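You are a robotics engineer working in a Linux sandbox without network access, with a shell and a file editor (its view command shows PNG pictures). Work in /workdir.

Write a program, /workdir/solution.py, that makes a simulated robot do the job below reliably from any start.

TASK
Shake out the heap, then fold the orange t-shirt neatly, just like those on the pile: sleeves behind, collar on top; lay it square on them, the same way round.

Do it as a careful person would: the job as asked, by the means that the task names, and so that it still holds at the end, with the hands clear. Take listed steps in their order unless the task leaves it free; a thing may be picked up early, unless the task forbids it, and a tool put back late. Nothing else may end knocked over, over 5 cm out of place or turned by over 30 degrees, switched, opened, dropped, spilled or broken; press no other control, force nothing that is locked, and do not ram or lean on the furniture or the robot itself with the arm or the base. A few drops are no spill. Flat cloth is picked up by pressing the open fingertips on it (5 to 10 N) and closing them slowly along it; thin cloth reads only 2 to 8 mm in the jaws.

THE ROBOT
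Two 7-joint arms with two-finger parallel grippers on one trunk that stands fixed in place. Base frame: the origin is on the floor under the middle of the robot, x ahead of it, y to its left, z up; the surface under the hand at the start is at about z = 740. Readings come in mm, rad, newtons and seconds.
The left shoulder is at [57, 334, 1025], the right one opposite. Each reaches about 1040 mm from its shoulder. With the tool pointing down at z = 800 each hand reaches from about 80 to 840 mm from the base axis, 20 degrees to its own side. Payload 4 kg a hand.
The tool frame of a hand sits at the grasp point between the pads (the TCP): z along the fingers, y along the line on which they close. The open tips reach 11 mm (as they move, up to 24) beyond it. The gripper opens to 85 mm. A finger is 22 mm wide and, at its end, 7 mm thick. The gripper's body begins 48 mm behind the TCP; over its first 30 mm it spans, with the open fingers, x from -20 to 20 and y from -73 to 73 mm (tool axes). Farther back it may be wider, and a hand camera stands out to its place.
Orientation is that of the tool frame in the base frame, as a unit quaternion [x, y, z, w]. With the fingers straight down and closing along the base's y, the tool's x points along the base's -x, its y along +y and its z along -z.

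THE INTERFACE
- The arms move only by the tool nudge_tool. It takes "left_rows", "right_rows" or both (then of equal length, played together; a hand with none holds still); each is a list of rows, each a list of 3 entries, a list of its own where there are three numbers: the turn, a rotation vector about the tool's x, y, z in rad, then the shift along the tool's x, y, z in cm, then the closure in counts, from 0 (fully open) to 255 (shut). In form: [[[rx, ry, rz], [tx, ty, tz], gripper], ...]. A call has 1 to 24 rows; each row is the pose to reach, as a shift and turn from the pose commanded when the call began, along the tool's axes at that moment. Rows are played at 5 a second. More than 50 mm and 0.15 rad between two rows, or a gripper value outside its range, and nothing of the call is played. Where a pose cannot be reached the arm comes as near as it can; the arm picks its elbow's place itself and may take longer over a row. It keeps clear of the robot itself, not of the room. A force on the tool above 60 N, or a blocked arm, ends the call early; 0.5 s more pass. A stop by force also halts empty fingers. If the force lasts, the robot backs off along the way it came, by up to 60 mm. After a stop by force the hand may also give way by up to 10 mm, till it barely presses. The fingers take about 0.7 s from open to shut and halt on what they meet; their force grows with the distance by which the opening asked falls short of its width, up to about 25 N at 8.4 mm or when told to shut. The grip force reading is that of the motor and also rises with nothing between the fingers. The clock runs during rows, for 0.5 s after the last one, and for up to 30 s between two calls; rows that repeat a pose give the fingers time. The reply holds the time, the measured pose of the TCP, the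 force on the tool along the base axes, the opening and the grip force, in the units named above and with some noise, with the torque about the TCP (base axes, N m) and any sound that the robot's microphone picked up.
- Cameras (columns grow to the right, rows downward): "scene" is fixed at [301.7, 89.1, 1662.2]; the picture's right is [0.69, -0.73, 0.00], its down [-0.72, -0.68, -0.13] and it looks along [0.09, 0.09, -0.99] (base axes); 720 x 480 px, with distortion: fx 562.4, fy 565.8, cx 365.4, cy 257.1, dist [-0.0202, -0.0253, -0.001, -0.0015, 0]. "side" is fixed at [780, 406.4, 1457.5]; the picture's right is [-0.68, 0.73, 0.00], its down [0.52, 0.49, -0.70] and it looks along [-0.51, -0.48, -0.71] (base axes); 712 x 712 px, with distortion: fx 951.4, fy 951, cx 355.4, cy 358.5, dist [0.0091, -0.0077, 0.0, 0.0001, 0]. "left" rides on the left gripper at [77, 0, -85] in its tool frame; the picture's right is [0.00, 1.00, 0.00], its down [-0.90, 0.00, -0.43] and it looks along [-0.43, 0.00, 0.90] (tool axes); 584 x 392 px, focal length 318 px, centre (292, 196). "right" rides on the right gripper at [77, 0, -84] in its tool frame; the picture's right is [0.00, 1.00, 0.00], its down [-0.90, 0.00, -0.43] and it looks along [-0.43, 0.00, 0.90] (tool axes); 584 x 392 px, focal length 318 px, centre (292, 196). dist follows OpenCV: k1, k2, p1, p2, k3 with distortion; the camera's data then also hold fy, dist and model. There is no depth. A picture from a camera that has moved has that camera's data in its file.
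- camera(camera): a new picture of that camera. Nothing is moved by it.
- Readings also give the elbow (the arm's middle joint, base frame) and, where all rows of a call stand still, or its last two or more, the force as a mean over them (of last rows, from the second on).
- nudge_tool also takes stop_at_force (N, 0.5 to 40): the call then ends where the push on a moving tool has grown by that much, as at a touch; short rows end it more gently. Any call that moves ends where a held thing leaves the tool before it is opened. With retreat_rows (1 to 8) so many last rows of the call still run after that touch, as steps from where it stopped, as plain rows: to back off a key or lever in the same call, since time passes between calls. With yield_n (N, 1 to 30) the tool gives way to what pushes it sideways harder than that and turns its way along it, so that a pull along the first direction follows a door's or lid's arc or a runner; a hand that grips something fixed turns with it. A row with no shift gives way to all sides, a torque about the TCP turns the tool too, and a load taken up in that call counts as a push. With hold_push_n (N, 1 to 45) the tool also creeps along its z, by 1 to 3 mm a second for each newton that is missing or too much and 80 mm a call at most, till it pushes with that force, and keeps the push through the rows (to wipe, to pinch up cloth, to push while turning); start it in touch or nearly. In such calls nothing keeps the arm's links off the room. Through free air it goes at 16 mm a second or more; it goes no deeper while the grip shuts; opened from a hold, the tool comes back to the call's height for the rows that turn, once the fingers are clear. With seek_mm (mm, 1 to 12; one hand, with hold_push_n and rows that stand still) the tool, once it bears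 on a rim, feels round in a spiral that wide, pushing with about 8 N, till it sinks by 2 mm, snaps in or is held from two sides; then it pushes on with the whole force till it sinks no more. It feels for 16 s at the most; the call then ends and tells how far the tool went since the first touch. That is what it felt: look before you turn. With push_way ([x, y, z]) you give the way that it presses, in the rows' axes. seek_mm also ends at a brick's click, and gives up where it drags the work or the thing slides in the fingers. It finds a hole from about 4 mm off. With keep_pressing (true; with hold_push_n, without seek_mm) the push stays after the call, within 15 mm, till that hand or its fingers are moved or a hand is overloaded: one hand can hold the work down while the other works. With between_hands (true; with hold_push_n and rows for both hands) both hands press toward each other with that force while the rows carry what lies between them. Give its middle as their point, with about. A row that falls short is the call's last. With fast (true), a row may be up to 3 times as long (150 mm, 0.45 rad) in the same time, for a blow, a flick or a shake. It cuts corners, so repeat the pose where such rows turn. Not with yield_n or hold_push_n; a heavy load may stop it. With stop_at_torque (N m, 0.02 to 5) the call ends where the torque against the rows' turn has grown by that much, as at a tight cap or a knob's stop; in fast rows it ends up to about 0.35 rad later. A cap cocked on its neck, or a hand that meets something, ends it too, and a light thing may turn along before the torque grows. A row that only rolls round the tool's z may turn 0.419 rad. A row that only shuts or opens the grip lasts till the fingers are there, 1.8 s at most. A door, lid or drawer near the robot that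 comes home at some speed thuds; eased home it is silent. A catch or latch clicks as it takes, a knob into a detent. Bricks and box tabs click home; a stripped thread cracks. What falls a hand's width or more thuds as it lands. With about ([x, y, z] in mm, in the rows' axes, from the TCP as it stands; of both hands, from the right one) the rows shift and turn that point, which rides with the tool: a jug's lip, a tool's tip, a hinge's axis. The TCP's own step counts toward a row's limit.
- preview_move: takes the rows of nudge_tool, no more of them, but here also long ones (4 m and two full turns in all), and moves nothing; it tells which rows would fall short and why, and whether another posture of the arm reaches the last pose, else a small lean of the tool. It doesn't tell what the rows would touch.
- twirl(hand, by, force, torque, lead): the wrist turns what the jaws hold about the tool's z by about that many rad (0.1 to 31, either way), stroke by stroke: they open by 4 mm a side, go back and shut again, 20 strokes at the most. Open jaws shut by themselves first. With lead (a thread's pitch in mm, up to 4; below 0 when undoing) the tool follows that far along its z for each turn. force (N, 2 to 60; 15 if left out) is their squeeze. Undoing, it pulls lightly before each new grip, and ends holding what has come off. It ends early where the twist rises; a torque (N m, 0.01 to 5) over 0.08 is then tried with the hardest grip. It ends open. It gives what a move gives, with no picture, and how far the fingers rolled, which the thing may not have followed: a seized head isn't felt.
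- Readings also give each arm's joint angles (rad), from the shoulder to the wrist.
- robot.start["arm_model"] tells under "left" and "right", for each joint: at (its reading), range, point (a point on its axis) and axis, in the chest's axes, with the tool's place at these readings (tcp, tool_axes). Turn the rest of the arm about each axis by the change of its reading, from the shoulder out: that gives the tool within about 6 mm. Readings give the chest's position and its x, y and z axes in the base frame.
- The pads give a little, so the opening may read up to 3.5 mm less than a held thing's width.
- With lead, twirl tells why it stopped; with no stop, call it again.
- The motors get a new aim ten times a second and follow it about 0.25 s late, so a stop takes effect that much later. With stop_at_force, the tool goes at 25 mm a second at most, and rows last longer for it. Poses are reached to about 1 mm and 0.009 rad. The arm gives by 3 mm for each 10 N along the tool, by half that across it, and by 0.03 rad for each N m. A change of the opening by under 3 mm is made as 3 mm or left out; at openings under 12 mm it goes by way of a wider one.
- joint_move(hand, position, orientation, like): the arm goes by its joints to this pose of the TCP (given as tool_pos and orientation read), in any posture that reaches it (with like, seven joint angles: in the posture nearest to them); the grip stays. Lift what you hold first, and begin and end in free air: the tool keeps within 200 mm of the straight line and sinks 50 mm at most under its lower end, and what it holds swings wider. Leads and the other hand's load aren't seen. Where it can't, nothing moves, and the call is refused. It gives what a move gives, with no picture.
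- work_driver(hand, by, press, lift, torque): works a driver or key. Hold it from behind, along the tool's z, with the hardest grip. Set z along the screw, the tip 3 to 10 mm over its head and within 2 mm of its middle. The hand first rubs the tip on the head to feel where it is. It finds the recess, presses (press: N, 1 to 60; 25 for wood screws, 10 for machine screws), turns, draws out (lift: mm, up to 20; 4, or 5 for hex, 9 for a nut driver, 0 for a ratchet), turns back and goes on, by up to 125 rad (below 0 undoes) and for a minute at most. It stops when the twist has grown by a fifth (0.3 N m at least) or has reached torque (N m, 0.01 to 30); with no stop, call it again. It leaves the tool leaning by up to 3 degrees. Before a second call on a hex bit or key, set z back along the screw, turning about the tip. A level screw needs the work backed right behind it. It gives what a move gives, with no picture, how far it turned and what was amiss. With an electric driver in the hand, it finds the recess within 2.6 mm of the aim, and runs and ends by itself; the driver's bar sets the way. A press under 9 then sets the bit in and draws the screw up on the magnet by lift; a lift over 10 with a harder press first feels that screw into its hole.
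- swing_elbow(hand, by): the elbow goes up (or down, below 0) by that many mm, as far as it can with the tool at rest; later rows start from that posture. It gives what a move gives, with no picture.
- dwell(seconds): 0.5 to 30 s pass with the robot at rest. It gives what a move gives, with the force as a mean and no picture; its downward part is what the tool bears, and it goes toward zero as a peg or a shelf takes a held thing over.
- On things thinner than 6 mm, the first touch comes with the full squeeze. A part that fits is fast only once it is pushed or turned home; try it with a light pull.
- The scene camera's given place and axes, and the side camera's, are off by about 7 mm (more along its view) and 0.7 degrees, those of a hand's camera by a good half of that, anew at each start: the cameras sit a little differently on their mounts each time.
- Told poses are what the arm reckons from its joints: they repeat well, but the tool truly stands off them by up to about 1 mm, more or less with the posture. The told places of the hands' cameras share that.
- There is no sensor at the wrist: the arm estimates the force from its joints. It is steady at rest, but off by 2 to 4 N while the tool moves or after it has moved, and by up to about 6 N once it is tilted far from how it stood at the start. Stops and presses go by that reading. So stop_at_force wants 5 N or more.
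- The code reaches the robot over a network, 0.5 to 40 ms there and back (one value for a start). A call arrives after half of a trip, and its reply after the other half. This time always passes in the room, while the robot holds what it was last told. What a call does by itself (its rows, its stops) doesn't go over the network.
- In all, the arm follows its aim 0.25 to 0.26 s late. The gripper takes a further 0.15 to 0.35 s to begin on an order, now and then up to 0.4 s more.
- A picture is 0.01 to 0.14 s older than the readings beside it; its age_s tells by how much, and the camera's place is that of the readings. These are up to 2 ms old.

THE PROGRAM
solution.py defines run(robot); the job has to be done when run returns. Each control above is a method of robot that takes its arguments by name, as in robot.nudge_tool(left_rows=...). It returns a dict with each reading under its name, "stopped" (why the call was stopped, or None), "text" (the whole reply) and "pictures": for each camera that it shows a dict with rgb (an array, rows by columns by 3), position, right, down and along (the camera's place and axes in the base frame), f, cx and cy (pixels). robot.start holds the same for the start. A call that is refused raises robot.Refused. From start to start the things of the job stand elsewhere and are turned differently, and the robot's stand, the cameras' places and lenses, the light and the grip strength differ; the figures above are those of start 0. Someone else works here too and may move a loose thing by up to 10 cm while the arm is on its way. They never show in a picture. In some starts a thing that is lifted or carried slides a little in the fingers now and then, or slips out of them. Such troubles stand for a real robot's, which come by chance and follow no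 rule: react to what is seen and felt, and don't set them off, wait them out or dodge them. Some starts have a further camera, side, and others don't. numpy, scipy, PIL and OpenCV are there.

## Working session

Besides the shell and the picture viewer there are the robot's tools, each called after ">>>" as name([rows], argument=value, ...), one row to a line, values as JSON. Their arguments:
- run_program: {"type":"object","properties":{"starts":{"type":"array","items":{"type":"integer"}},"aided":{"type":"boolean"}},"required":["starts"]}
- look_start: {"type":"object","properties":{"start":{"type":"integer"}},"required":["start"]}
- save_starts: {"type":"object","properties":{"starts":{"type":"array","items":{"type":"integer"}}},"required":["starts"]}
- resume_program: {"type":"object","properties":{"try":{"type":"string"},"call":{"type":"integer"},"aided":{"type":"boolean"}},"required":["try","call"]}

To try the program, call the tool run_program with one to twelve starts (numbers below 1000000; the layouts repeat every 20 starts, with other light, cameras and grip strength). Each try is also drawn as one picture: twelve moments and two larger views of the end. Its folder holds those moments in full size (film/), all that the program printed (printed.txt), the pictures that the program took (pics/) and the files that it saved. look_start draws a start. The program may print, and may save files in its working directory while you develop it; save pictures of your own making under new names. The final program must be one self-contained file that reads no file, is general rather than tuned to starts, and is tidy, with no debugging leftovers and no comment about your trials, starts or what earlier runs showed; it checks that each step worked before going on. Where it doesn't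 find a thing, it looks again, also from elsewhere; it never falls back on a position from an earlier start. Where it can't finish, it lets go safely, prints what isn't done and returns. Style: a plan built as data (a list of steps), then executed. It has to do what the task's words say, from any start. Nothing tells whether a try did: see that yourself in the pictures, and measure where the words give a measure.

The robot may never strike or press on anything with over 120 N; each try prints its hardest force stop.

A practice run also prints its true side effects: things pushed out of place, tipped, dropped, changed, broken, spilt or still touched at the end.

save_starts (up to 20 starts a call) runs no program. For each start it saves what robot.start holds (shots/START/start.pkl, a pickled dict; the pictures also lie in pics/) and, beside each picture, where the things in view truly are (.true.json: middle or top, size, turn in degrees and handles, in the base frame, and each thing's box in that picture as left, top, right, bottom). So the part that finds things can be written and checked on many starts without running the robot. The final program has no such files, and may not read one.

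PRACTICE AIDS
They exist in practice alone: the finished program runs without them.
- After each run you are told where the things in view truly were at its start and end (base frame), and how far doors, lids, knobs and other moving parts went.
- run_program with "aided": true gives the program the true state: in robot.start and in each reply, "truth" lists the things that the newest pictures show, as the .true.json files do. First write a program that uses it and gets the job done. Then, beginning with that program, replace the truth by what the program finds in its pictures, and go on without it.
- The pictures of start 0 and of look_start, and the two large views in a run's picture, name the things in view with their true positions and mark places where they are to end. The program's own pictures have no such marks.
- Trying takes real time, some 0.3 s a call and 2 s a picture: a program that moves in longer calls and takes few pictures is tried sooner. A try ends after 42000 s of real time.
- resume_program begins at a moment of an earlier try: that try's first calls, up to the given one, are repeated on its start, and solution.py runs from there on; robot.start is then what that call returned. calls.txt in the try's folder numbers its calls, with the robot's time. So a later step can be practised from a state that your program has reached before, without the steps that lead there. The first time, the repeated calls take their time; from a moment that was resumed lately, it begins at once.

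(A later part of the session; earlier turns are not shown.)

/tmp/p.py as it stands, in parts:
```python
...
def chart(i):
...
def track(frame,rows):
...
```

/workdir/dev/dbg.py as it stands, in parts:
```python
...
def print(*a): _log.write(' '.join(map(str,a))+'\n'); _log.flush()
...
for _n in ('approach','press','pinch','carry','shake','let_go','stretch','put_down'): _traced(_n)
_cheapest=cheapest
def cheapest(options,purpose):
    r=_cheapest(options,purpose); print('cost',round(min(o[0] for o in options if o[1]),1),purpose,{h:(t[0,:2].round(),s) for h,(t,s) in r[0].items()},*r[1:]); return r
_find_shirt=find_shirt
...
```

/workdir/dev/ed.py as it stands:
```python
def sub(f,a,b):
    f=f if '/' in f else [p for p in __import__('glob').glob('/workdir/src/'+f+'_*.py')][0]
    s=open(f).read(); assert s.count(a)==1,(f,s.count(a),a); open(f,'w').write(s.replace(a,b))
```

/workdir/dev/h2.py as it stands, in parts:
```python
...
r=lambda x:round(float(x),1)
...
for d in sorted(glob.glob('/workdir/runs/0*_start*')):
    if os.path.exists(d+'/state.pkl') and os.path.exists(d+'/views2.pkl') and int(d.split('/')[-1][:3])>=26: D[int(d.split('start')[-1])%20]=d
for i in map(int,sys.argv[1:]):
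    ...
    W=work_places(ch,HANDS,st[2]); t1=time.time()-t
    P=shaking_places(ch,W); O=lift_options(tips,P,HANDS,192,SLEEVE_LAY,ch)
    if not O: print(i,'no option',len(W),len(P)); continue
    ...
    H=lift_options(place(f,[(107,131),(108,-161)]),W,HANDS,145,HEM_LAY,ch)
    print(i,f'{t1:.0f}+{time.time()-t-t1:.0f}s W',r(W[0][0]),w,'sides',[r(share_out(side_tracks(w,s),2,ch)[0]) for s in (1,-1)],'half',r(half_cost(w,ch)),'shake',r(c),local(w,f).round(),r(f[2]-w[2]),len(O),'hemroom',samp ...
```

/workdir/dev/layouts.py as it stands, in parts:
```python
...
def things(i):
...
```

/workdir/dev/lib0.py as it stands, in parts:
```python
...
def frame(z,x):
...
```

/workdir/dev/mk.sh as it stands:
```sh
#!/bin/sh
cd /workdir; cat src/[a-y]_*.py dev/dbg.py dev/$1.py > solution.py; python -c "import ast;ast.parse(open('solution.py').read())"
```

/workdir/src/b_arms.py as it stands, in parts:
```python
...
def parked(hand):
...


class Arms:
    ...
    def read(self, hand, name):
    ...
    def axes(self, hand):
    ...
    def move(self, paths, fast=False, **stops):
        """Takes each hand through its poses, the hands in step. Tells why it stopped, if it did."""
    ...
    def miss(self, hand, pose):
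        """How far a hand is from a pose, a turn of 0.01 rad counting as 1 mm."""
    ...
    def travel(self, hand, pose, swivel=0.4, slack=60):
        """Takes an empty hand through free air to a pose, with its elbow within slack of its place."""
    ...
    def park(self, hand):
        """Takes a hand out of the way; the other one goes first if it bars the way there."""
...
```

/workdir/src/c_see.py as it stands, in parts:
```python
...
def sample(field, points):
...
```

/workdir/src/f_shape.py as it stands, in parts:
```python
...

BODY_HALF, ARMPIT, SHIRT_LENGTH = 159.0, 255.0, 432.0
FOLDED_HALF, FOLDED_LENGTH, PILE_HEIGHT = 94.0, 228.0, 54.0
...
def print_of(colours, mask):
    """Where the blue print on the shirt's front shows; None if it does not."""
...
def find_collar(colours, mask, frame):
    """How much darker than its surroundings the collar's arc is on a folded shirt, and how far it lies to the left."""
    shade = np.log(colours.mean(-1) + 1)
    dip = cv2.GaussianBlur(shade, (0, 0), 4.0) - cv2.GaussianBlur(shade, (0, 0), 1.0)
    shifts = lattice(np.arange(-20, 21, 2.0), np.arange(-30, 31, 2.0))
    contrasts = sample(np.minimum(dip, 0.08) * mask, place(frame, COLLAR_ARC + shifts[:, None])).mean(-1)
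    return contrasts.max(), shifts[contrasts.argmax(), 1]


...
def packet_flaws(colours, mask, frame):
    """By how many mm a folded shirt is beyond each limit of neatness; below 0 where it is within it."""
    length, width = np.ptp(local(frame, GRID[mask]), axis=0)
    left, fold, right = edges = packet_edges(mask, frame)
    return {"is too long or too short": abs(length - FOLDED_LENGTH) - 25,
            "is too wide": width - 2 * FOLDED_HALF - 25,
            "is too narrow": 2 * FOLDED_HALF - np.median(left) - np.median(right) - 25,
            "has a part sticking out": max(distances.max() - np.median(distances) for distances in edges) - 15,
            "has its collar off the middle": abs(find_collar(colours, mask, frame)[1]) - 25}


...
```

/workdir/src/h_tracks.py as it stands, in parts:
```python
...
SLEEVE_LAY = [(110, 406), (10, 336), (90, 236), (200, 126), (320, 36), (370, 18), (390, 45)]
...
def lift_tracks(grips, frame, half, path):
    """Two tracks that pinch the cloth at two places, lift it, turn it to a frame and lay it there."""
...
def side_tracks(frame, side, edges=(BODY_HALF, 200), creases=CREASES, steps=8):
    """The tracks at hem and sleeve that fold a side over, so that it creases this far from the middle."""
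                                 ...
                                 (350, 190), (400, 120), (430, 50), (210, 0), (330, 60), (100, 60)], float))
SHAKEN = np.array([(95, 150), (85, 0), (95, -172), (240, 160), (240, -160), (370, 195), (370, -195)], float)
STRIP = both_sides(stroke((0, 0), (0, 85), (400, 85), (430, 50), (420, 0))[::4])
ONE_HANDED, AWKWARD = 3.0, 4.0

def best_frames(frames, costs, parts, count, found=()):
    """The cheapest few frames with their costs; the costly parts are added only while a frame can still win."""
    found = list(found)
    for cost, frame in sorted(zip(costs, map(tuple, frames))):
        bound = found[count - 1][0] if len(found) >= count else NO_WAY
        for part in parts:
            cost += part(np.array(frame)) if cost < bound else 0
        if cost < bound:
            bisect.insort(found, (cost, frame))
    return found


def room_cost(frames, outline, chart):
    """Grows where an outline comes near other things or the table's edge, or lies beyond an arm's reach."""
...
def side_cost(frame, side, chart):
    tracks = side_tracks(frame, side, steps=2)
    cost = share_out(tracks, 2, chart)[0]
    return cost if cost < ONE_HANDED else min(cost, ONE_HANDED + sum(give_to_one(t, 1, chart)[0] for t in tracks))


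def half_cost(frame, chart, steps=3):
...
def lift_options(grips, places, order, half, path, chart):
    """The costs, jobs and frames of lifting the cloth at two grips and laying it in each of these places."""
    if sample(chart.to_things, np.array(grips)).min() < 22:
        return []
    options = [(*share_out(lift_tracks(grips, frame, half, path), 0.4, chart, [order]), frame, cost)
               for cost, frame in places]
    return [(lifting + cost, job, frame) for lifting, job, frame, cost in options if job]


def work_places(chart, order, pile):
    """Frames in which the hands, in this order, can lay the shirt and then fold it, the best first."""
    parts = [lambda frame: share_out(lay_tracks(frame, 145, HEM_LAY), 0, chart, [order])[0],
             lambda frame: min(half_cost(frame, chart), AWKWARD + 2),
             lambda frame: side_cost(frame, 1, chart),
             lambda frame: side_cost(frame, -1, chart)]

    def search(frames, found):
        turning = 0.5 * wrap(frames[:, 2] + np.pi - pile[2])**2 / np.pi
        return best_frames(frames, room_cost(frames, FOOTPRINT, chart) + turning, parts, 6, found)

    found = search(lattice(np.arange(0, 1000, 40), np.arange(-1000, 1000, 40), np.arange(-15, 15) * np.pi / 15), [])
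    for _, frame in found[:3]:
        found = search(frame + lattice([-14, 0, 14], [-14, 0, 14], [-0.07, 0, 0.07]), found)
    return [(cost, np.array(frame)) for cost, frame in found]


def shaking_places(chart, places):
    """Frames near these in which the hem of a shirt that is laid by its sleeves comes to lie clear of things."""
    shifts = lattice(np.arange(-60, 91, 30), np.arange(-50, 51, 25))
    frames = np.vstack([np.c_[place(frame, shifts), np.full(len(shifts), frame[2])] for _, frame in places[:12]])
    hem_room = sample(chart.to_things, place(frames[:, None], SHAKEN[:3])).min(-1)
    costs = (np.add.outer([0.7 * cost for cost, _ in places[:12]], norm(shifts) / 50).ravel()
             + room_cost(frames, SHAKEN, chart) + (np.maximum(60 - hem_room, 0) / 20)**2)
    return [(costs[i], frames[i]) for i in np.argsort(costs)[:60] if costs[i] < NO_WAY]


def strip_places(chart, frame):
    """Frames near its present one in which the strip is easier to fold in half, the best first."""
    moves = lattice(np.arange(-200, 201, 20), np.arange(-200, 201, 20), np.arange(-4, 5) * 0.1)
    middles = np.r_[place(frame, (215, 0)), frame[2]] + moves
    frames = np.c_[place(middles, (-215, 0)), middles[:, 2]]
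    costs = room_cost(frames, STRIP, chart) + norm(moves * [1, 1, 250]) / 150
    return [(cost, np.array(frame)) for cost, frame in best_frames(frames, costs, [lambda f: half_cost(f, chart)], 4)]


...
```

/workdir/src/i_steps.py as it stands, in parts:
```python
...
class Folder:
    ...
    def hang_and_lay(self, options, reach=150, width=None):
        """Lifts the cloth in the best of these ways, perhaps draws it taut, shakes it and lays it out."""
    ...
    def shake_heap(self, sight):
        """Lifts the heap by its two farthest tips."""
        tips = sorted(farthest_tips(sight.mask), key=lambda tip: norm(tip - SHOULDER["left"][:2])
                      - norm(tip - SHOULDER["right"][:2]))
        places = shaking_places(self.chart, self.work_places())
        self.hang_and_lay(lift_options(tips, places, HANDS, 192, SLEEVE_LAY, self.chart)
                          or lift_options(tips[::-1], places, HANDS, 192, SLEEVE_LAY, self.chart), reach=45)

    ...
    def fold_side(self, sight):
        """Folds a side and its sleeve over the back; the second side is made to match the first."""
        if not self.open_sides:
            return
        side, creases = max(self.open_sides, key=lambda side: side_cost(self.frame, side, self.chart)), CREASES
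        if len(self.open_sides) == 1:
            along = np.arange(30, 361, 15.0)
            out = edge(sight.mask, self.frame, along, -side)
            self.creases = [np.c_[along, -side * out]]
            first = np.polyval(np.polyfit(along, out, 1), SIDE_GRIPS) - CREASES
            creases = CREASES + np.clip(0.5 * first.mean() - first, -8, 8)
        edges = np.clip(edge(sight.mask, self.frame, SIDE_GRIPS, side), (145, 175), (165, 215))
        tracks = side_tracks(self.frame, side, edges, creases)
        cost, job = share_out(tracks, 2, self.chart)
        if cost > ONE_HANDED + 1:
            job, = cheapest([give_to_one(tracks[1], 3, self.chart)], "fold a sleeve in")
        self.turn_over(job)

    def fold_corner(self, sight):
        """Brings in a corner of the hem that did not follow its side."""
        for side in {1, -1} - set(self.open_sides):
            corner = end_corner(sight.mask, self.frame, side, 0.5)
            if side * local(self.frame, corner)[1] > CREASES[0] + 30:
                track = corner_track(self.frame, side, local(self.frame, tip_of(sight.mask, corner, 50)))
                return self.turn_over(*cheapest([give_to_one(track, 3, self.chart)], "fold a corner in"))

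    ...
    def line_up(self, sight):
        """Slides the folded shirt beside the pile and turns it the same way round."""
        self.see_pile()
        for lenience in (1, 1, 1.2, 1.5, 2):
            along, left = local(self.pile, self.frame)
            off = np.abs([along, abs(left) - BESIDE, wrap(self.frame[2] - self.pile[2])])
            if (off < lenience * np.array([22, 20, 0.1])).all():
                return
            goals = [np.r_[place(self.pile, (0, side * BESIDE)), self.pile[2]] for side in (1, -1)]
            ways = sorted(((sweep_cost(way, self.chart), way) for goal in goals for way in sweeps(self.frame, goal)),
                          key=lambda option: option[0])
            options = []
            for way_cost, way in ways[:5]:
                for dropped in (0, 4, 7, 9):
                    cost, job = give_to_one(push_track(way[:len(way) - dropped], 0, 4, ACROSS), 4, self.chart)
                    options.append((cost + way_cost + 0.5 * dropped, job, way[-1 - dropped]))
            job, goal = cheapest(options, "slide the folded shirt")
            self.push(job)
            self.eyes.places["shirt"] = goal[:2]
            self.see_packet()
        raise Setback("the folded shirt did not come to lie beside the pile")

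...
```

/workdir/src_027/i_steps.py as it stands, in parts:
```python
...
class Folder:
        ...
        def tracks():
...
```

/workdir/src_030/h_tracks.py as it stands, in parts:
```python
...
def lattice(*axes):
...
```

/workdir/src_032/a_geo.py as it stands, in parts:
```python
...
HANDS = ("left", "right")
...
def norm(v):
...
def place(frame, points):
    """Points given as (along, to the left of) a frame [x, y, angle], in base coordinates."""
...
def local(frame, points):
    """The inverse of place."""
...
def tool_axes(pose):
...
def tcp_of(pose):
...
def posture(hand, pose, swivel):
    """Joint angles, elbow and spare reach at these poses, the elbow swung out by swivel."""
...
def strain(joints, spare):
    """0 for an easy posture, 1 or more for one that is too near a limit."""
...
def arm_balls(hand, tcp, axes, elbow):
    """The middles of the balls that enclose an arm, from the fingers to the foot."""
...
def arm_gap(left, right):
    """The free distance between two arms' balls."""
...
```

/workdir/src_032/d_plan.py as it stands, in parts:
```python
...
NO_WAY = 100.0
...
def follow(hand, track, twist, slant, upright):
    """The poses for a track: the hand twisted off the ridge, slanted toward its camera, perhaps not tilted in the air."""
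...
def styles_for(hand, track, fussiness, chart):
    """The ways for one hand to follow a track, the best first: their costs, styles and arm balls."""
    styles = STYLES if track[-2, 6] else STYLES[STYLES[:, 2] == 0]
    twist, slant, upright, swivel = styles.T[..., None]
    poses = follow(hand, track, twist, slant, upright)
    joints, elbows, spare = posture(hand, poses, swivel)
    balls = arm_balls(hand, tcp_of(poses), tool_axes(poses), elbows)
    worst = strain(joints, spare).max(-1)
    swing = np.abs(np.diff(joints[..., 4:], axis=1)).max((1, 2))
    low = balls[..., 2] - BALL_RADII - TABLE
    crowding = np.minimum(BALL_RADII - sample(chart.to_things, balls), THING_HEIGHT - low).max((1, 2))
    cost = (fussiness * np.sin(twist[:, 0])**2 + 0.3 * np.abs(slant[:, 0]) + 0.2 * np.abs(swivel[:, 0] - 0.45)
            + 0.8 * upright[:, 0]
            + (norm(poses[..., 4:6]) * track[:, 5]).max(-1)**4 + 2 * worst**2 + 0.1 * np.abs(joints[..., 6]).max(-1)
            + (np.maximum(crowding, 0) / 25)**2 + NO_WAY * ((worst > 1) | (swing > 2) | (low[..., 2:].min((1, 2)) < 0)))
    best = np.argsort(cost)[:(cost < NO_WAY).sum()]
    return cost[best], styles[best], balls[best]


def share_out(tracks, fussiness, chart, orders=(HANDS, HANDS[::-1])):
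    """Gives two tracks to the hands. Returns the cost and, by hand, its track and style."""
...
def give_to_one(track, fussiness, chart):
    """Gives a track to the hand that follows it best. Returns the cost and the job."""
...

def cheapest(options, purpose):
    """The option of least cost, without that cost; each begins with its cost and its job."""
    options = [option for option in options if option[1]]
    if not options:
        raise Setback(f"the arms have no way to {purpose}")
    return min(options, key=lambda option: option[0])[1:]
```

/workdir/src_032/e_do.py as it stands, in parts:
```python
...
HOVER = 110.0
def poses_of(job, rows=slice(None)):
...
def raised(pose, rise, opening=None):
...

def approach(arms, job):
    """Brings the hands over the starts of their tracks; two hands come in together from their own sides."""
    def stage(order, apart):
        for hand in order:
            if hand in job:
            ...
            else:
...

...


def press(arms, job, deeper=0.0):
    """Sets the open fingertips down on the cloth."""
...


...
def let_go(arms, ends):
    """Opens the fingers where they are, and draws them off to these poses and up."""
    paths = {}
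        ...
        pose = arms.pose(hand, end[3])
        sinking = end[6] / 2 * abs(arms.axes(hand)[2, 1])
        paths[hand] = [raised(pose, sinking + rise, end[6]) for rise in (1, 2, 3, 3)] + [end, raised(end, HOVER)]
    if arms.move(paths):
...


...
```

```bash
cd /workdir && python - <<'E'
exec(open('dev/ed.py').read())
sub('f','''    return contrasts.max(), shifts[contrasts.argmax(), 1]''','''    return contrasts.max(), shifts[(contrasts - 0.0005 * np.abs(shifts[:, 1])).argmax(), 1]''')
sub('f','''            "has its collar off the middle": abs(find_collar''','''            "has its collar end bunched up": PRINT_TO_TOP - 25 - length / 2 + local(frame, print_of(colours, mask))[0],
            "has its collar off the middle": abs(find_collar''')
sub('f','BODY_HALF, ARMPIT, SHIRT_LENGTH = 159.0, 255.0, 432.0','BODY_HALF, ARMPIT, SHIRT_LENGTH, PRINT_TO_TOP = 159.0, 255.0, 432.0, 177.0')
# release
sub('e','''    """Opens the fingers where they are, and draws them off to these poses and up."""''','''    """Opens the fingers a little where they are, draws them off to these poses, opens them wide and lifts them."""''')
sub('e','''        sinking = end[6] / 2 * abs(arms.axes(hand)[2, 1])
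        paths[hand] = [raised(pose, sinking + rise, end[6]) for rise in (1, 2, 3, 3)] + [end, raised(end, HOVER)]''','''        sinking, wide = end[6] / 2 * abs(arms.axes(hand)[2, 1]), max(end[6], 58)
        paths[hand] = ([raised(pose, sinking + rise, end[6]) for rise in (1, 2, 3, 3)] + [end]
                       + [raised(end, rise, wide) for rise in (4, 8, 10, 12, HOVER)])''')
# staging
s=open('src/e_do.py').read()
a=s.index('def approach('); b=s.index('def press(')
s=s[:a]+'''def staging(job, room):
    """For each hand an easy pose near the one over the start of its track, the arms about this much room apart."""
    shifts, poses, costs, balls = lattice(*[np.arange(-120, 121, 40)] * 2), {}, [], []
    for hand, (track, (*style, swivel)) in job.items():
        poses[hand] = raised(follow(hand, track[0], *style), HOVER + 50) + np.pad(shifts, ((0, 0), (0, 5)))
        joints, elbows, spare = posture(hand, poses[hand], swivel)
        costs.append(2 * strain(joints, spare)**4 + norm(shifts) / 150)
        balls.append(arm_balls(hand, tcp_of(poses[hand]), tool_axes(poses[hand]), elbows))
    cost = costs[0]
    if len(job) == 2:
        cost = np.add.outer(*costs) + (np.maximum(room - arm_gap(balls[0][:, None], balls[1]), 0) / 50)**2
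    return {hand: poses[hand][i] for hand, i in zip(job, np.unravel_index(cost.argmin(), cost.shape))}


def approach(arms, job):
    """Brings the hands near the starts of their tracks one by one, and from there over them together."""
    def stage(order, room):
        poses = staging(job, room)
        for hand in order:
            if hand in job:
                arms.travel(hand, poses[hand], swivel=job[hand][1][3])
            else:
                arms.park(hand)

    order = sorted(HANDS, key=lambda hand: (hand in job, -arms.miss(hand, parked(hand))))
    try:
        stage(order, 140)
    except Setback:
        for hand in order[::-1]:
            arms.park(hand)
        stage(order[::-1], 220)
    arms.move({hand: raised(pose, HOVER) for hand, pose in poses_of(job, 0).items()})


'''+s[b:]
open('src/e_do.py','w').write(s)
# fingertips near things
sub('d','''    cost = (fussiness * np.sin(twist[:, 0])**2 + 0.3 * np.abs(slant[:, 0]) + 0.2 * np.abs(swivel[:, 0] - 0.45)
            + 0.8 * upright[:, 0]
            + (norm(poses[..., 4:6]) * track[:, 5]).max(-1)**4 + 2 * worst**2 + 0.1 * np.abs(joints[..., 6]).max(-1)
            + (np.maximum(crowding, 0) / 25)**2 + NO_WAY * ((worst > 1) | (swing > 2) | (low[..., 2:].min((1, 2)) < 0)))''',
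'''    fingertips = place(poses[:, :1, [0, 1, 3]], lattice([-11, 11], [-1, 1]) * [1, track[0, 4] / 2 + 7])
    finger_room = sample(chart.to_things, fingertips).min(-1) if track[0, 2] < 20 else np.inf
    cost = (fussiness * np.sin(twist[:, 0])**2 + 0.3 * np.abs(slant[:, 0]) + 0.8 * upright[:, 0]
            + 0.2 * np.abs(swivel[:, 0] - 0.45) + 2 * worst**2 + 0.1 * np.abs(joints[..., 6]).max(-1)
            + (norm(poses[..., 4:6]) * track[:, 5]).max(-1)**4
            + (np.maximum(crowding, 0) / 25)**2 + np.maximum(12 - finger_room, 0) / 8
            + NO_WAY * ((worst > 1) | (swing > 2) | (low[..., 2:].min((1, 2)) < 0) | (finger_room < 0)))''')
sub('h','''    if sample(chart.to_things, np.array(grips)).min() < 22:
        return []
''','')
# shaking places
s=open('src/h_tracks.py').read()
a=s.index('def shaking_places('); b=s.index('def strip_places(')
s=s[:a]+'''def shaking_options(tips, places, chart):
    """The best way to lay a shirt by its sleeves near these places, so that its hem comes to lie clear of things."""
    def lifting(frame):
        return share_out(lift_tracks(tips, frame, 192, SLEEVE_LAY), 0.4, chart, [HANDS])[0]

    shifts = lattice(np.arange(-60, 91, 30), np.arange(-75, 76, 25))
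    frames = np.vstack([np.c_[place(frame, shifts), np.full(len(shifts), frame[2])] for _, frame in places])
    hem_room = sample(chart.to_things, place(frames[:, None], HEM_LANDING)).min(-1)
    costs = (np.add.outer([0.7 * cost for cost, _ in places], norm(shifts) / 50).ravel()
             + room_cost(frames, SHAKEN, chart) + (np.maximum(50 - hem_room, 0) / 20)**2)
    return lift_options(tips, best_frames(frames, costs, [lifting], 1)[:1], HANDS, 192, SLEEVE_LAY, chart)


'''+s[b:]
s=s.replace('SHAKEN = ','HEM_LANDING = np.array([(140, 130), (85, 180), (60, 0), (60, -150), (145, -195)], float)\nSHAKEN = ')
s=s.replace('''    for cost, frame in sorted(zip(costs, map(tuple, frames))):''','''    for cost, frame in sorted(zip(costs, frames), key=cost_of):''')
s=s.replace('cost += part(np.array(frame)) if','cost += part(frame) if').replace('bisect.insort(found, (cost, frame))','bisect.insort(found, (cost, frame), key=cost_of)')
s=s.replace('return [(cost, np.array(frame)) for cost, frame in found]','return found')
s=s.replace('return [(cost, np.array(frame)) for cost, frame in best_frames(frames, costs, [lambda f: half_cost(f, chart)], 4)]','return best_frames(frames, costs, [lambda frame: half_cost(frame, chart)], 4)')
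s=s.replace('''    cost = share_out(tracks, 2, chart)[0]
    return cost if cost < ONE_HANDED else min(cost, ONE_HANDED + sum(give_to_one(t, 1, chart)[0] for t in tracks))''','''    return sum(give_to_one(track, 4, chart)[0] for track in tracks)''')
s=s.replace('''    tracks = side_tracks(frame, side, steps=2)
    return sum(give_to_one(track, 4, chart)[0] for track in tracks)''','''    return sum(give_to_one(track, 4, chart)[0] for track in side_tracks(frame, side, steps=2))''')
s=s.replace('ONE_HANDED, AWKWARD = 3.0, 4.0','EASY, AWKWARD = 1.6, 3.5')
open('src/h_tracks.py','w').write(s)
sub('i','''        places = shaking_places(self.chart, self.work_places())
        self.hang_and_lay(lift_options(tips, places, HANDS, 192, SLEEVE_LAY, self.chart)
                          or lift_options(tips[::-1], places, HANDS, 192, SLEEVE_LAY, self.chart), reach=45)''','''        self.hang_and_lay(shaking_options(tips, self.work_places(), self.chart)
                          or shaking_options(tips[::-1], self.work_places(), self.chart), reach=45)''')
sub('i','''        cost, job = share_out(tracks, 2, self.chart)
        if cost > ONE_HANDED + 1:
            job, = cheapest([give_to_one(tracks[1], 3, self.chart)], "fold a sleeve in")''','''        cost, job = share_out(tracks, 4, self.chart)
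        if cost > EASY:
            job, = cheapest([give_to_one(tracks[1], 4, self.chart)], "fold a sleeve in")''')
sub('i','give_to_one(track, 3, self.chart)], "fold a corner in"','give_to_one(track, 4, self.chart)], "fold a corner in"')
sub('i','key=lambda option: option[0])','key=cost_of)')
sub('d','''def cheapest(options, purpose):''','''def cost_of(option):
    return option[0]


def cheapest(options, purpose):''')
sub('d','key=lambda option: option[0])','key=cost_of)')
s=open('dev/dbg.py').read()
s=s.replace("_cheapest=cheapest","""_approach=approach
def approach(arms,job):
    print('JOB',*[f"{h[0]} {t[0,:2].round()} {s} lean {norm(follow(h,t[1],*s[:3])[4:6]):.2f}>{norm(follow(h,t[-2],*s[:3])[4:6]):.2f}" for h,(t,s) in job.items()]); _approach(arms,job)
_cheapest=cheapest""").replace(",{h:(t[0,:2].round(),s) for h,(t,s) in r[0].items()}","")
open('dev/dbg.py','w').write(s)
open('dev/lax.py','w').write('''
ROUNDS=1
_judge=lambda *a,**k: None
''')
s=open('dev/h2.py').read()
s=s.replace("P=shaking_places(ch,W); O=lift_options(tips,P,HANDS,192,SLEEVE_LAY,ch)","P=W; O=shaking_options(tips,W,ch)").replace("side_tracks(w,s),2,ch","side_tracks(w,s),4,ch").replace("SHAKEN[:3]","HEM_LANDING").replace("[:3])>=26:","[:3])>=26 and 'shake_out' in open(d+'/log.txt').read():")
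s+="    st=staging(job,140); print('   ',[(st[h]-poses_of(job,0)[h])[:2].round() for h in job], len(W))\n"
open('dev/h2.py','w').write(s)
E
python --version; (python dev/h2.py 0 1 2 3 4 5 6 7 8 9 > /tmp/a.txt 2>&1 &  python dev/h2.py 10 11 12 13 14 15 16 17 18 19 > /tmp/b.txt 2>&1; wait); cat /tmp/a.txt /tmp/b.txt | sed 's/array//g' | paste - - 
```

```text
Python 3.13.15
0 35+9s W 4.9 [ 800.  -174.     2.3] sides [0.3, 2.7] half 1.7 shake 6.5 [376.  38.] -2.9 1 hemroom 45.0 room 33.0 hemlift 3.1	    [([0., 0.]), ([ 40., -80.])] 25
1 26+2s W 7.9 [506.   -14.     0.14] sides [0.4, 0.8] half 8.9 shake 6.8 [16. 12.] 0.1 1 hemroom 58.0 room 51.0 hemlift 0.4	    [([0., 0.]), ([  0., -80.])] 37
2 12+1s W 8.2 [520. 120.   0.] sides [1.3, 0.8] half 10.6 shake 9.1 [-100.    0.] 0.0 1 hemroom 51.0 room 31.0 hemlift 0.4	    [([0., 0.]), ([  0., -80.])] 22
3 19+1s W 7.6 [480.    80.    -0.28] sides [1.5, 0.4] half 7.3 shake 7.8 [107.  24.] 0.1 1 hemroom 44.0 room 29.0 hemlift 0.4	    [([-40.,  40.]), ([  0., -40.])] 30
4 54+3s W 2.1 [560.   320.    -1.75] sides [0.4, 0.6] half 0.8 shake 3.4 [0. 0.] 0.0 1 hemroom 114.0 room 40.0 hemlift 0.5	    [([0., 0.]), ([  0., -80.])] 33
5 4+0s W 9.9 [ 254.  -734.     0.7] sides [2.5, 100.0] half 107.8 shake 8.3 [0. 0.] 0.0 1 hemroom 85.0 room 56.0 hemlift 1.6	    [([ 0., 40.]), ([0., 0.])] 15
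6 4+1s W 8.4 [ 466.   -640.      0.84] sides [1.7, 100.0] half 19.9 shake 8.6 [10.  9.] -0.1 1 hemroom 76.0 room 37.0 hemlift 0.6	    [([0., 0.]), ([0., 0.])] 16
7 13+1s W 7.9 [ 334.   -400.     -0.14] sides [0.4, 3.9] half 8.8 shake 7.2 [ 172. -178.] 0.8 1 hemroom 72.0 room 47.0 hemlift 0.8	    [([ 0., 80.]), ([0., 0.])] 28
8 45+8s W 4.2 [ 774.   -200.      2.44] sides [0.5, 2.6] half 1.5 shake 6.1 [112. 199.] -1.2 1 hemroom 79.0 room 64.0 hemlift 1.3	    [([0., 0.]), ([  0., -80.])] 34
9 9+1s W 6.8 [ 414.   -560.      0.49] sides [3.0, 100.0] half 3.0 shake 6.6 [  9. 131.] -0.5 1 hemroom 67.0 room 50.0 hemlift 0.4	    [([-40.,  40.]), ([0., 0.])] 22
10 20+1s W 8.0 [454.   -66.    -0.28] sides [1.2, 0.4] half 8.0 shake 7.0 [12.  3.] 0.0 1 hemroom 36.0 room 51.0 hemlift 0.4	    [([0., 0.]), ([  0., -80.])] 32
11 57+21s W 2.3 [ 734.   -240.      2.37] sides [0.3, 1.1] half 0.9 shake 4.9 [ 10. -10.] -0.1 1 hemroom 39.0 room 63.0 hemlift 1.6	    [([0., 0.]), ([  0., -80.])] 21
12 26+1s W 4.4 [440.   386.    -0.56] sides [6.1, 0.4] half 2.4 shake 4.5 [0. 0.] 0.0 1 hemroom 58.0 room 42.0 hemlift 0.3	    [([0., 0.]), ([  0., -80.])] 36
13 43+3s W 3.5 [ 774.   -254.      2.44] sides [0.3, 1.1] half 1.1 shake 4.0 [147. 158.] -0.8 1 hemroom 126.0 room 54.0 hemlift 0.8	    [([0., 0.]), ([ 80., -40.])] 35
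14 3+0s W 10.5 [ 360.   -480.     -0.07] sides [2.2, 100.0] half 104.8 shake 10.8 [ 134. -191.] 1.3 1 hemroom 62.0 room 36.0 hemlift 2.5	    [([-40.,  40.]), ([0., 0.])] 13
15 4+1s W 7.9 [ 374.   -694.      0.42] sides [100.0, 100.0] half 112.1 shake 7.2 [0. 0.] 0.1 1 hemroom 77.0 room 52.0 hemlift 0.9	    [([0., 0.]), ([0., 0.])] 13
16 17+1s W 7.8 [506.    14.    -0.21] sides [1.1, 0.4] half 8.5 shake 6.3 [0. 0.] 0.0 1 hemroom 54.0 room 70.0 hemlift 0.4	    [([ 0., 40.]), ([  0., -40.])] 30
17 5+3s W 8.4 [ 426.   -680.      0.63] sides [100.0, 100.0] half 113.8 shake 10.8 [0. 0.] 0.0 1 hemroom 74.0 room 52.0 hemlift 0.8	    [([0., 0.]), ([0., 0.])] 16
18 8+3s W 6.6 [414.   600.    -0.91] sides [100.0, 1.6] half 3.8 shake 7.7 [0. 0.] 0.0 1 hemroom 113.0 room 42.0 hemlift 0.4	    [([-80.,  40.]), ([0., 0.])] 25
19 28+1s W 7.8 [480.    54.    -0.28] sides [1.2, 0.4] half 7.5 shake 6.3 [0. 0.] 0.0 1 hemroom 67.0 room 70.0 hemlift 0.4	    [([0., 0.]), ([  0., -80.])] 38
```

```bash
cd /workdir && python - <<'E'
exec(open('dev/ed.py').read())
sub('h','lambda frame: min(half_cost(frame, chart), AWKWARD + 2),','lambda frame: min(half_cost(frame, chart), AWKWARD + 5),')
E
dev/mk.sh lax
```

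```text
(no output)
```

>>> run_program(starts=[80,82,87,90,91,92,93,95,96,97,98,99], aided=true)

```text
start 80: the program ran to its end; ended at 370 s after 142 calls; force stops 0; side effects: none; picture: runs/034_start80/film.png
truly, at the start (base frame, mm): small orange t-shirt middle [448.0, 87.0, 772.0], its own corners (two of the hem, then the upper outer ends) [[527.0, 84.0, 741.0], [454.0, 83.0, 741.0], [408.0, 190.0, 741.0], [496.0, 5.0, 741.0]], the middle of its top edge [366.0, 118.0, 745.0], 20% lying open; squeezer cone middle [451.0, 319.0, 773.0], turned -87.0 degrees; pip ring middle [538.0, 324.0, 759.0], turned -87.0 degrees; squeezer beaker middle [490.0, 425.0, 787.0], turned -87.0 degrees; squeezer cover middle [641.0, 326.0, 785.0], turned -87.0 degrees; squeezer board middle [553.0, 381.0, 746.0], turned -87.0 degrees; squeezer strainer middle [615.0, 437.0, 765.0], turned -87.0 degrees; folded teal t-shirt middle [460.0, -328.0, 783.0], turned -82.0 degrees; folded blue t-shirt middle [472.0, -320.0, 762.0], turned -85.0 degrees; linen board middle [465.0, -322.0, 746.0], turned -84.0 degrees
truly, at the end (base frame, mm): small orange t-shirt middle [447.0, -328.0, 808.0], its own corners (two of the hem, then the upper outer ends) [[508.0, -282.0, 804.0], [522.0, -356.0, 807.0], [490.0, -342.0, 806.0], [421.0, -228.0, 802.0]], the middle of its top edge [569.0, -325.0, 795.0], 29% lying open; folded teal t-shirt middle [460.0, -328.0, 783.0], turned -82.0 degrees; squeezer beaker middle [490.0, 425.0, 787.0], turned -87.0 degrees; squeezer cone middle [451.0, 319.0, 773.0], turned -87.0 degrees; folded blue t-shirt middle [472.0, -320.0, 762.0], turned -85.0 degrees; linen board middle [465.0, -322.0, 746.0], turned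 -84.0 degrees; pip ring middle [538.0, 324.0, 759.0], turned -87.0 degrees; squeezer board middle [553.0, 381.0, 746.0], turned -87.0 degrees; squeezer strainer middle [615.0, 437.0, 765.0], turned -87.0 degrees; squeezer cover middle [641.0, 326.0, 785.0], turned -87.0 degrees

start 82: the program ran to its end; ended at 409 s after 147 calls; force stops 0; side effects: none; picture: runs/034_start82/film.png
truly, at the start (base frame, mm): small orange t-shirt middle [651.0, 142.0, 772.0], its own corners (two of the hem, then the upper outer ends) [[729.0, 158.0, 741.0], [658.0, 140.0, 741.0], [589.0, 233.0, 741.0], [716.0, 74.0, 741.0]], the middle of its top edge [565.0, 154.0, 745.0], 21% lying open; squeezer cone middle [623.0, 419.0, 773.0], turned -83.0 degrees; squeezer beaker middle [655.0, 528.0, 787.0], turned -83.0 degrees; pip ring middle [710.0, 429.0, 759.0], turned -83.0 degrees; squeezer board middle [721.0, 487.0, 746.0], turned -83.0 degrees; squeezer cover middle [812.0, 438.0, 785.0], turned -83.0 degrees; squeezer strainer middle [779.0, 548.0, 765.0], turned -83.0 degrees; folded teal t-shirt middle [692.0, -222.0, 783.0], turned -113.0 degrees; folded blue t-shirt middle [700.0, -218.0, 762.0], turned -116.0 degrees
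truly, at the end (base frame, mm): small orange t-shirt middle [697.0, -204.0, 808.0], its own corners (two of the hem, then the upper outer ends) [[754.0, -171.0, 801.0], [702.0, -280.0, 807.0], [737.0, -220.0, 796.0], [758.0, -125.0, 799.0]], the middle of its top edge [793.0, -226.0, 795.0], 28% lying open; squeezer cone middle [623.0, 419.0, 773.0], turned -83.0 degrees; squeezer beaker middle [655.0, 528.0, 787.0], turned -83.0 degrees

start 87: the program ran to its end; ended at 285 s after 125 calls; force stops 0; side effects: none; picture: runs/034_start87/film.png
truly, at the start (base frame, mm): small orange t-shirt middle [392.0, -386.0, 772.0], its own corners (two of the hem, then the upper outer ends) [[465.0, -417.0, 741.0], [397.0, -393.0, 741.0], [391.0, -276.0, 741.0], [407.0, -480.0, 741.0]], the middle of its top edge [327.0, -329.0, 745.0], 21% lying open; squeezer beaker middle [475.0, 9.0, 787.0], turned -91.0 degrees; squeezer cone middle [428.0, -94.0, 773.0], turned -91.0 degrees; folded teal t-shirt middle [361.0, -743.0, 783.0], turned -90.0 degrees; folded blue t-shirt middle [371.0, -740.0, 762.0], turned -93.0 degrees; linen board middle [366.0, -739.0, 746.0], turned -91.0 degrees; pip ring middle [515.0, -96.0, 759.0], turned -91.0 degrees; squeezer board middle [534.0, -41.0, 746.0], turned -91.0 degrees; squeezer strainer middle [600.0, 11.0, 765.0], turned -91.0 degrees; squeezer cover middle [618.0, -103.0, 785.0], turned -91.0 degrees
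truly, at the end (base frame, mm): small orange t-shirt middle [353.0, -744.0, 808.0], its own corners (two of the hem, then the upper outer ends) [[433.0, -688.0, 804.0], [403.0, -788.0, 801.0], [363.0, -808.0, 811.0], [360.0, -678.0, 807.0]], the middle of its top edge [472.0, -740.0, 795.0], 27% lying open; folded teal t-shirt middle [361.0, -743.0, 783.0], turned -90.0 degrees; folded blue t-shirt middle [371.0, -740.0, 762.0], turned -93.0 degrees

start 90: the program ran to its end; ended at 323 s after 119 calls; force stops 0; side effects: none; picture: runs/034_start90/film.png
truly, at the start (base frame, mm): small orange t-shirt middle [572.0, -113.0, 772.0], its own corners (two of the hem, then the upper outer ends) [[650.0, -128.0, 741.0], [578.0, -118.0, 741.0], [548.0, -5.0, 741.0], [607.0, -201.0, 741.0]], the middle of its top edge [496.0, -70.0, 745.0], 21% lying open; squeezer cone middle [600.0, 202.0, 773.0], turned -96.0 degrees; squeezer beaker middle [655.0, 301.0, 787.0], turned -96.0 degrees; pip ring middle [686.0, 193.0, 759.0], turned -96.0 degrees; folded teal t-shirt middle [498.0, -463.0, 783.0], turned -92.0 degrees
truly, at the end (base frame, mm): small orange t-shirt middle [486.0, -469.0, 809.0], its own corners (two of the hem, then the upper outer ends) [[543.0, -431.0, 803.0], [538.0, -496.0, 803.0], [497.0, -557.0, 819.0], [514.0, -358.0, 807.0]], the middle of its top edge [606.0, -472.0, 795.0], 30% lying open; folded teal t-shirt middle [498.0, -463.0, 783.0], turned -92.0 degrees; folded blue t-shirt middle [511.0, -458.0, 762.0], turned -95.0 degrees; linen board middle [504.0, -459.0, 746.0], turned -93.0 degrees; squeezer beaker middle [655.0, 301.0, 787.0], turned -96.0 degrees

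start 91: the program ran to its end; ended at 308 s after 127 calls; force stops 0; side effects: none; picture: runs/034_start91/film.png
truly, at the start (base frame, mm): small orange t-shirt middle [407.0, 59.0, 772.0], its own corners (two of the hem, then the upper outer ends) [[486.0, 58.0, 741.0], [414.0, 55.0, 741.0], [365.0, 161.0, 741.0], [457.0, -22.0, 741.0]], the middle of its top edge [325.0, 88.0, 745.0], 20% lying open; squeezer cone middle [499.0, 331.0, 773.0], turned -95.0 degrees; squeezer beaker middle [554.0, 431.0, 787.0], turned -95.0 degrees; pip ring middle [586.0, 323.0, 759.0], turned -95.0 degrees; folded teal t-shirt middle [384.0, -392.0, 783.0], turned -109.0 degrees; squeezer board middle [609.0, 377.0, 746.0], turned -95.0 degrees; squeezer cover middle [688.0, 309.0, 785.0], turned -95.0 degrees; folded blue t-shirt middle [393.0, -393.0, 762.0], turned -112.0 degrees; linen board middle [390.0, -389.0, 746.0], turned -110.0 degrees; squeezer strainer middle [679.0, 424.0, 765.0], turned -95.0 degrees
truly, at the end (base frame, mm): small orange t-shirt middle [375.0, -390.0, 807.0], its own corners (two of the hem, then the upper outer ends) [[458.0, -392.0, 800.0], [431.0, -441.0, 803.0], [402.0, -436.0, 803.0], [418.0, -348.0, 808.0]], the middle of its top edge [484.0, -426.0, 795.0], 27% lying open; folded teal t-shirt middle [384.0, -392.0, 783.0], turned -109.0 degrees; folded blue t-shirt middle [393.0, -393.0, 762.0], turned -112.0 degrees; linen board middle [390.0, -389.0, 746.0], turned -110.0 degrees; squeezer cone middle [499.0, 331.0, 773.0], turned -95.0 degrees; squeezer beaker middle [554.0, 431.0, 787.0], turned -95.0 degrees; pip ring middle [586.0, 323.0, 759.0], turned -95.0 degrees; squeezer board middle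 [609.0, 377.0, 746.0], turned -95.0 degrees; squeezer strainer middle [679.0, 424.0, 765.0], turned -95.0 degrees; squeezer cover middle [688.0, 309.0, 785.0], turned -95.0 degrees

start 92: the program ran to its end; ended at 345 s after 133 calls; force stops 0; side effects: none; picture: runs/034_start92/film.png
truly, at the start (base frame, mm): small orange t-shirt middle [395.0, 395.0, 772.0], its own corners (two of the hem, then the upper outer ends) [[474.0, 387.0, 741.0], [401.0, 390.0, 741.0], [361.0, 500.0, 741.0], [437.0, 310.0, 741.0]], the middle of its top edge [315.0, 430.0, 745.0], 21% lying open; folded teal t-shirt middle [421.0, -41.0, 783.0], turned -80.0 degrees; folded blue t-shirt middle [432.0, -29.0, 762.0], turned -83.0 degrees; linen board middle [425.0, -36.0, 746.0], turned -81.0 degrees; squeezer cone middle [433.0, 629.0, 773.0], turned -90.0 degrees; pip ring middle [520.0, 628.0, 759.0], turned -90.0 degrees; squeezer beaker middle [479.0, 732.0, 787.0], turned -90.0 degrees; squeezer board middle [539.0, 684.0, 746.0], turned -90.0 degrees; squeezer cover middle [623.0, 624.0, 785.0], turned -90.0 degrees
truly, at the end (base frame, mm): small orange t-shirt middle [410.0, -43.0, 808.0], its own corners (two of the hem, then the upper outer ends) [[472.0, 10.0, 811.0], [476.0, -75.0, 803.0], [442.0, -114.0, 815.0], [391.0, 20.0, 808.0]], the middle of its top edge [524.0, 1.0, 795.0], 29% lying open; squeezer cone middle [433.0, 629.0, 773.0], turned -90.0 degrees; pip ring middle [520.0, 628.0, 759.0], turned -90.0 degrees; squeezer cover middle [623.0, 624.0, 785.0], turned -90.0 degrees; squeezer beaker middle [479.0, 732.0, 787.0], turned -90.0 degrees

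start 93: the program ran to its end; ended at 326 s after 127 calls; force stops 0; side effects: none; picture: runs/034_start93/film.png
truly, at the start (base frame, mm): small orange t-shirt middle [469.0, 25.0, 772.0], its own corners (two of the hem, then the upper outer ends) [[545.0, 49.0, 741.0], [477.0, 23.0, 741.0], [397.0, 108.0, 741.0], [542.0, -36.0, 741.0]], the middle of its top edge [382.0, 26.0, 745.0], 20% lying open; squeezer cone middle [506.0, 251.0, 773.0], turned -90.0 degrees; pip ring middle [593.0, 252.0, 759.0], turned -90.0 degrees; squeezer beaker middle [550.0, 356.0, 787.0], turned -90.0 degrees; squeezer cover middle [696.0, 249.0, 785.0], turned -90.0 degrees; squeezer board middle [611.0, 308.0, 746.0], turned -90.0 degrees; squeezer strainer middle [675.0, 362.0, 765.0], turned -90.0 degrees; folded teal t-shirt middle [476.0, -476.0, 783.0], turned -82.0 degrees
truly, at the end (base frame, mm): small orange t-shirt middle [465.0, -478.0, 807.0], its own corners (two of the hem, then the upper outer ends) [[539.0, -423.0, 803.0], [536.0, -497.0, 802.0], [497.0, -506.0, 811.0], [469.0, -438.0, 807.0]], the middle of its top edge [577.0, -458.0, 795.0], 28% lying open; folded teal t-shirt middle [477.0, -476.0, 783.0], turned -82.0 degrees; folded blue t-shirt middle [488.0, -466.0, 762.0], turned -85.0 degrees; linen board middle [481.0, -471.0, 746.0], turned -83.0 degrees; squeezer beaker middle [550.0, 356.0, 787.0], turned -90.0 degrees; squeezer cone middle [506.0, 251.0, 773.0], turned -90.0 degrees; pip ring middle [593.0, 252.0, 759.0], turned -90.0 degrees; squeezer board middle [611.0, 308.0, 746.0], turned -90.0 degrees

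start 95: the program ran to its end; ended at 305 s after 131 calls; force stops 0; side effects: none; picture: runs/034_start95/film.png
truly, at the start (base frame, mm): small orange t-shirt middle [530.0, -412.0, 772.0], its own corners (two of the hem, then the upper outer ends) [[572.0, -479.0, 741.0], [530.0, -420.0, 741.0], [592.0, -321.0, 741.0], [489.0, -497.0, 741.0]], the middle of its top edge [509.0, -327.0, 745.0], 21% lying open
truly, at the end (base frame, mm): small orange t-shirt middle [204.0, -677.0, 807.0], its own corners (two of the hem, then the upper outer ends) [[286.0, -719.0, 804.0], [231.0, -742.0, 803.0], [206.0, -702.0, 804.0], [263.0, -652.0, 814.0]], the middle of its top edge [265.0, -776.0, 795.0], 28% lying open; folded teal t-shirt middle [204.0, -691.0, 783.0], turned -147.0 degrees; folded blue t-shirt middle [215.0, -695.0, 762.0], turned -149.0 degrees

start 96: the program ran to its end; ended at 364 s after 136 calls; force stops 0; side effects: none; picture: runs/034_start96/film.png
truly, at the start (base frame, mm): small orange t-shirt middle [641.0, -28.0, 772.0], its own corners (two of the hem, then the upper outer ends) [[713.0, -60.0, 741.0], [645.0, -34.0, 741.0], [642.0, 82.0, 741.0], [654.0, -121.0, 741.0]], the middle of its top edge [577.0, 31.0, 745.0], 21% lying open; folded teal t-shirt middle [607.0, -394.0, 783.0], turned -78.0 degrees; folded blue t-shirt middle [617.0, -383.0, 762.0], turned -81.0 degrees; linen board middle [611.0, -389.0, 746.0], turned -79.0 degrees; squeezer cone middle [706.0, 285.0, 773.0], turned -94.0 degrees; squeezer beaker middle [757.0, 385.0, 787.0], turned -94.0 degrees
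truly, at the end (base frame, mm): small orange t-shirt middle [589.0, -390.0, 809.0], its own corners (two of the hem, then the upper outer ends) [[617.0, -339.0, 802.0], [614.0, -428.0, 802.0], [633.0, -446.0, 797.0], [595.0, -308.0, 816.0]], the middle of its top edge [710.0, -354.0, 799.0], 30% lying open; folded teal t-shirt middle [607.0, -395.0, 783.0], turned -78.0 degrees; folded blue t-shirt middle [617.0, -383.0, 762.0], turned -81.0 degrees; linen board middle [611.0, -389.0, 746.0], turned -79.0 degrees

start 97: the program ran to its end; ended at 340 s after 138 calls; force stops 0; side effects: none; picture: runs/034_start97/film.png
truly, at the start (base frame, mm): small orange t-shirt middle [576.0, -528.0, 772.0], its own corners (two of the hem, then the upper outer ends) [[617.0, -596.0, 741.0], [576.0, -536.0, 741.0], [639.0, -438.0, 741.0], [534.0, -613.0, 741.0]], the middle of its top edge [556.0, -443.0, 745.0], 20% lying open; folded teal t-shirt middle [303.0, -740.0, 783.0], turned -139.0 degrees; folded blue t-shirt middle [310.0, -747.0, 762.0], turned -141.0 degrees; linen board middle [310.0, -741.0, 746.0], turned -140.0 degrees
truly, at the end (base frame, mm): small orange t-shirt middle [281.0, -736.0, 808.0], its own corners (two of the hem, then the upper outer ends) [[359.0, -767.0, 802.0], [295.0, -800.0, 804.0], [306.0, -788.0, 800.0], [340.0, -677.0, 802.0]], the middle of its top edge [364.0, -817.0, 795.0], 27% lying open; folded teal t-shirt middle [297.0, -745.0, 783.0], turned -141.0 degrees

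start 98: the program ran to its end; ended at 376 s after 141 calls; force stops 0; side effects: none; picture: runs/034_start98/film.png
truly, at the start (base frame, mm): small orange t-shirt middle [451.0, 421.0, 772.0], its own corners (two of the hem, then the upper outer ends) [[487.0, 492.0, 741.0], [457.0, 425.0, 741.0], [341.0, 429.0, 741.0], [545.0, 430.0, 741.0]], the middle of its top edge [389.0, 361.0, 745.0], 21% lying open; squeezer cone middle [319.0, 687.0, 773.0], turned -50.0 degrees; pip ring middle [386.0, 743.0, 759.0], turned -50.0 degrees; squeezer cover middle [467.0, 807.0, 785.0], turned -50.0 degrees
truly, at the end (base frame, mm): small orange t-shirt middle [768.0, 133.0, 807.0], its own corners (two of the hem, then the upper outer ends) [[818.0, 201.0, 803.0], [843.0, 143.0, 803.0], [814.0, 118.0, 805.0], [649.0, 183.0, 798.0]], the middle of its top edge [868.0, 204.0, 796.0], 31% lying open; squeezer cone middle [319.0, 687.0, 773.0], turned -50.0 degrees

start 99: the program ran to its end; ended at 400 s after 145 calls; force stops 0; side effects: none; picture: runs/034_start99/film.png
truly, at the start (base frame, mm): small orange t-shirt middle [614.0, 86.0, 772.0], its own corners (two of the hem, then the upper outer ends) [[693.0, 82.0, 741.0], [620.0, 82.0, 741.0], [575.0, 190.0, 741.0], [660.0, 4.0, 741.0]], the middle of its top edge [533.0, 118.0, 745.0], 21% lying open; squeezer cone middle [675.0, 340.0, 773.0], turned -94.0 degrees; squeezer beaker middle [727.0, 440.0, 787.0], turned -94.0 degrees; pip ring middle [761.0, 333.0, 759.0], turned -94.0 degrees; squeezer board middle [784.0, 388.0, 746.0], turned -94.0 degrees; folded teal t-shirt middle [557.0, -363.0, 783.0], turned -83.0 degrees; folded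 blue t-shirt middle [569.0, -352.0, 762.0], turned -86.0 degrees; squeezer cover middle [864.0, 322.0, 785.0], turned -94.0 degrees; linen board middle [562.0, -358.0, 746.0], turned -85.0 degrees
truly, at the end (base frame, mm): small orange t-shirt middle [544.0, -370.0, 808.0], its own corners (two of the hem, then the upper outer ends) [[616.0, -312.0, 806.0], [612.0, -381.0, 805.0], [567.0, -393.0, 809.0], [561.0, -315.0, 810.0]], the middle of its top edge [655.0, -360.0, 795.0], 27% lying open; folded teal t-shirt middle [557.0, -363.0, 783.0], turned -83.0 degrees; folded blue t-shirt middle [569.0, -352.0, 762.0], turned -86.0 degrees; linen board middle [562.0, -358.0, 746.0], turned -85.0 degrees; squeezer cone middle [675.0, 340.0, 773.0], turned -94.0 degrees
```

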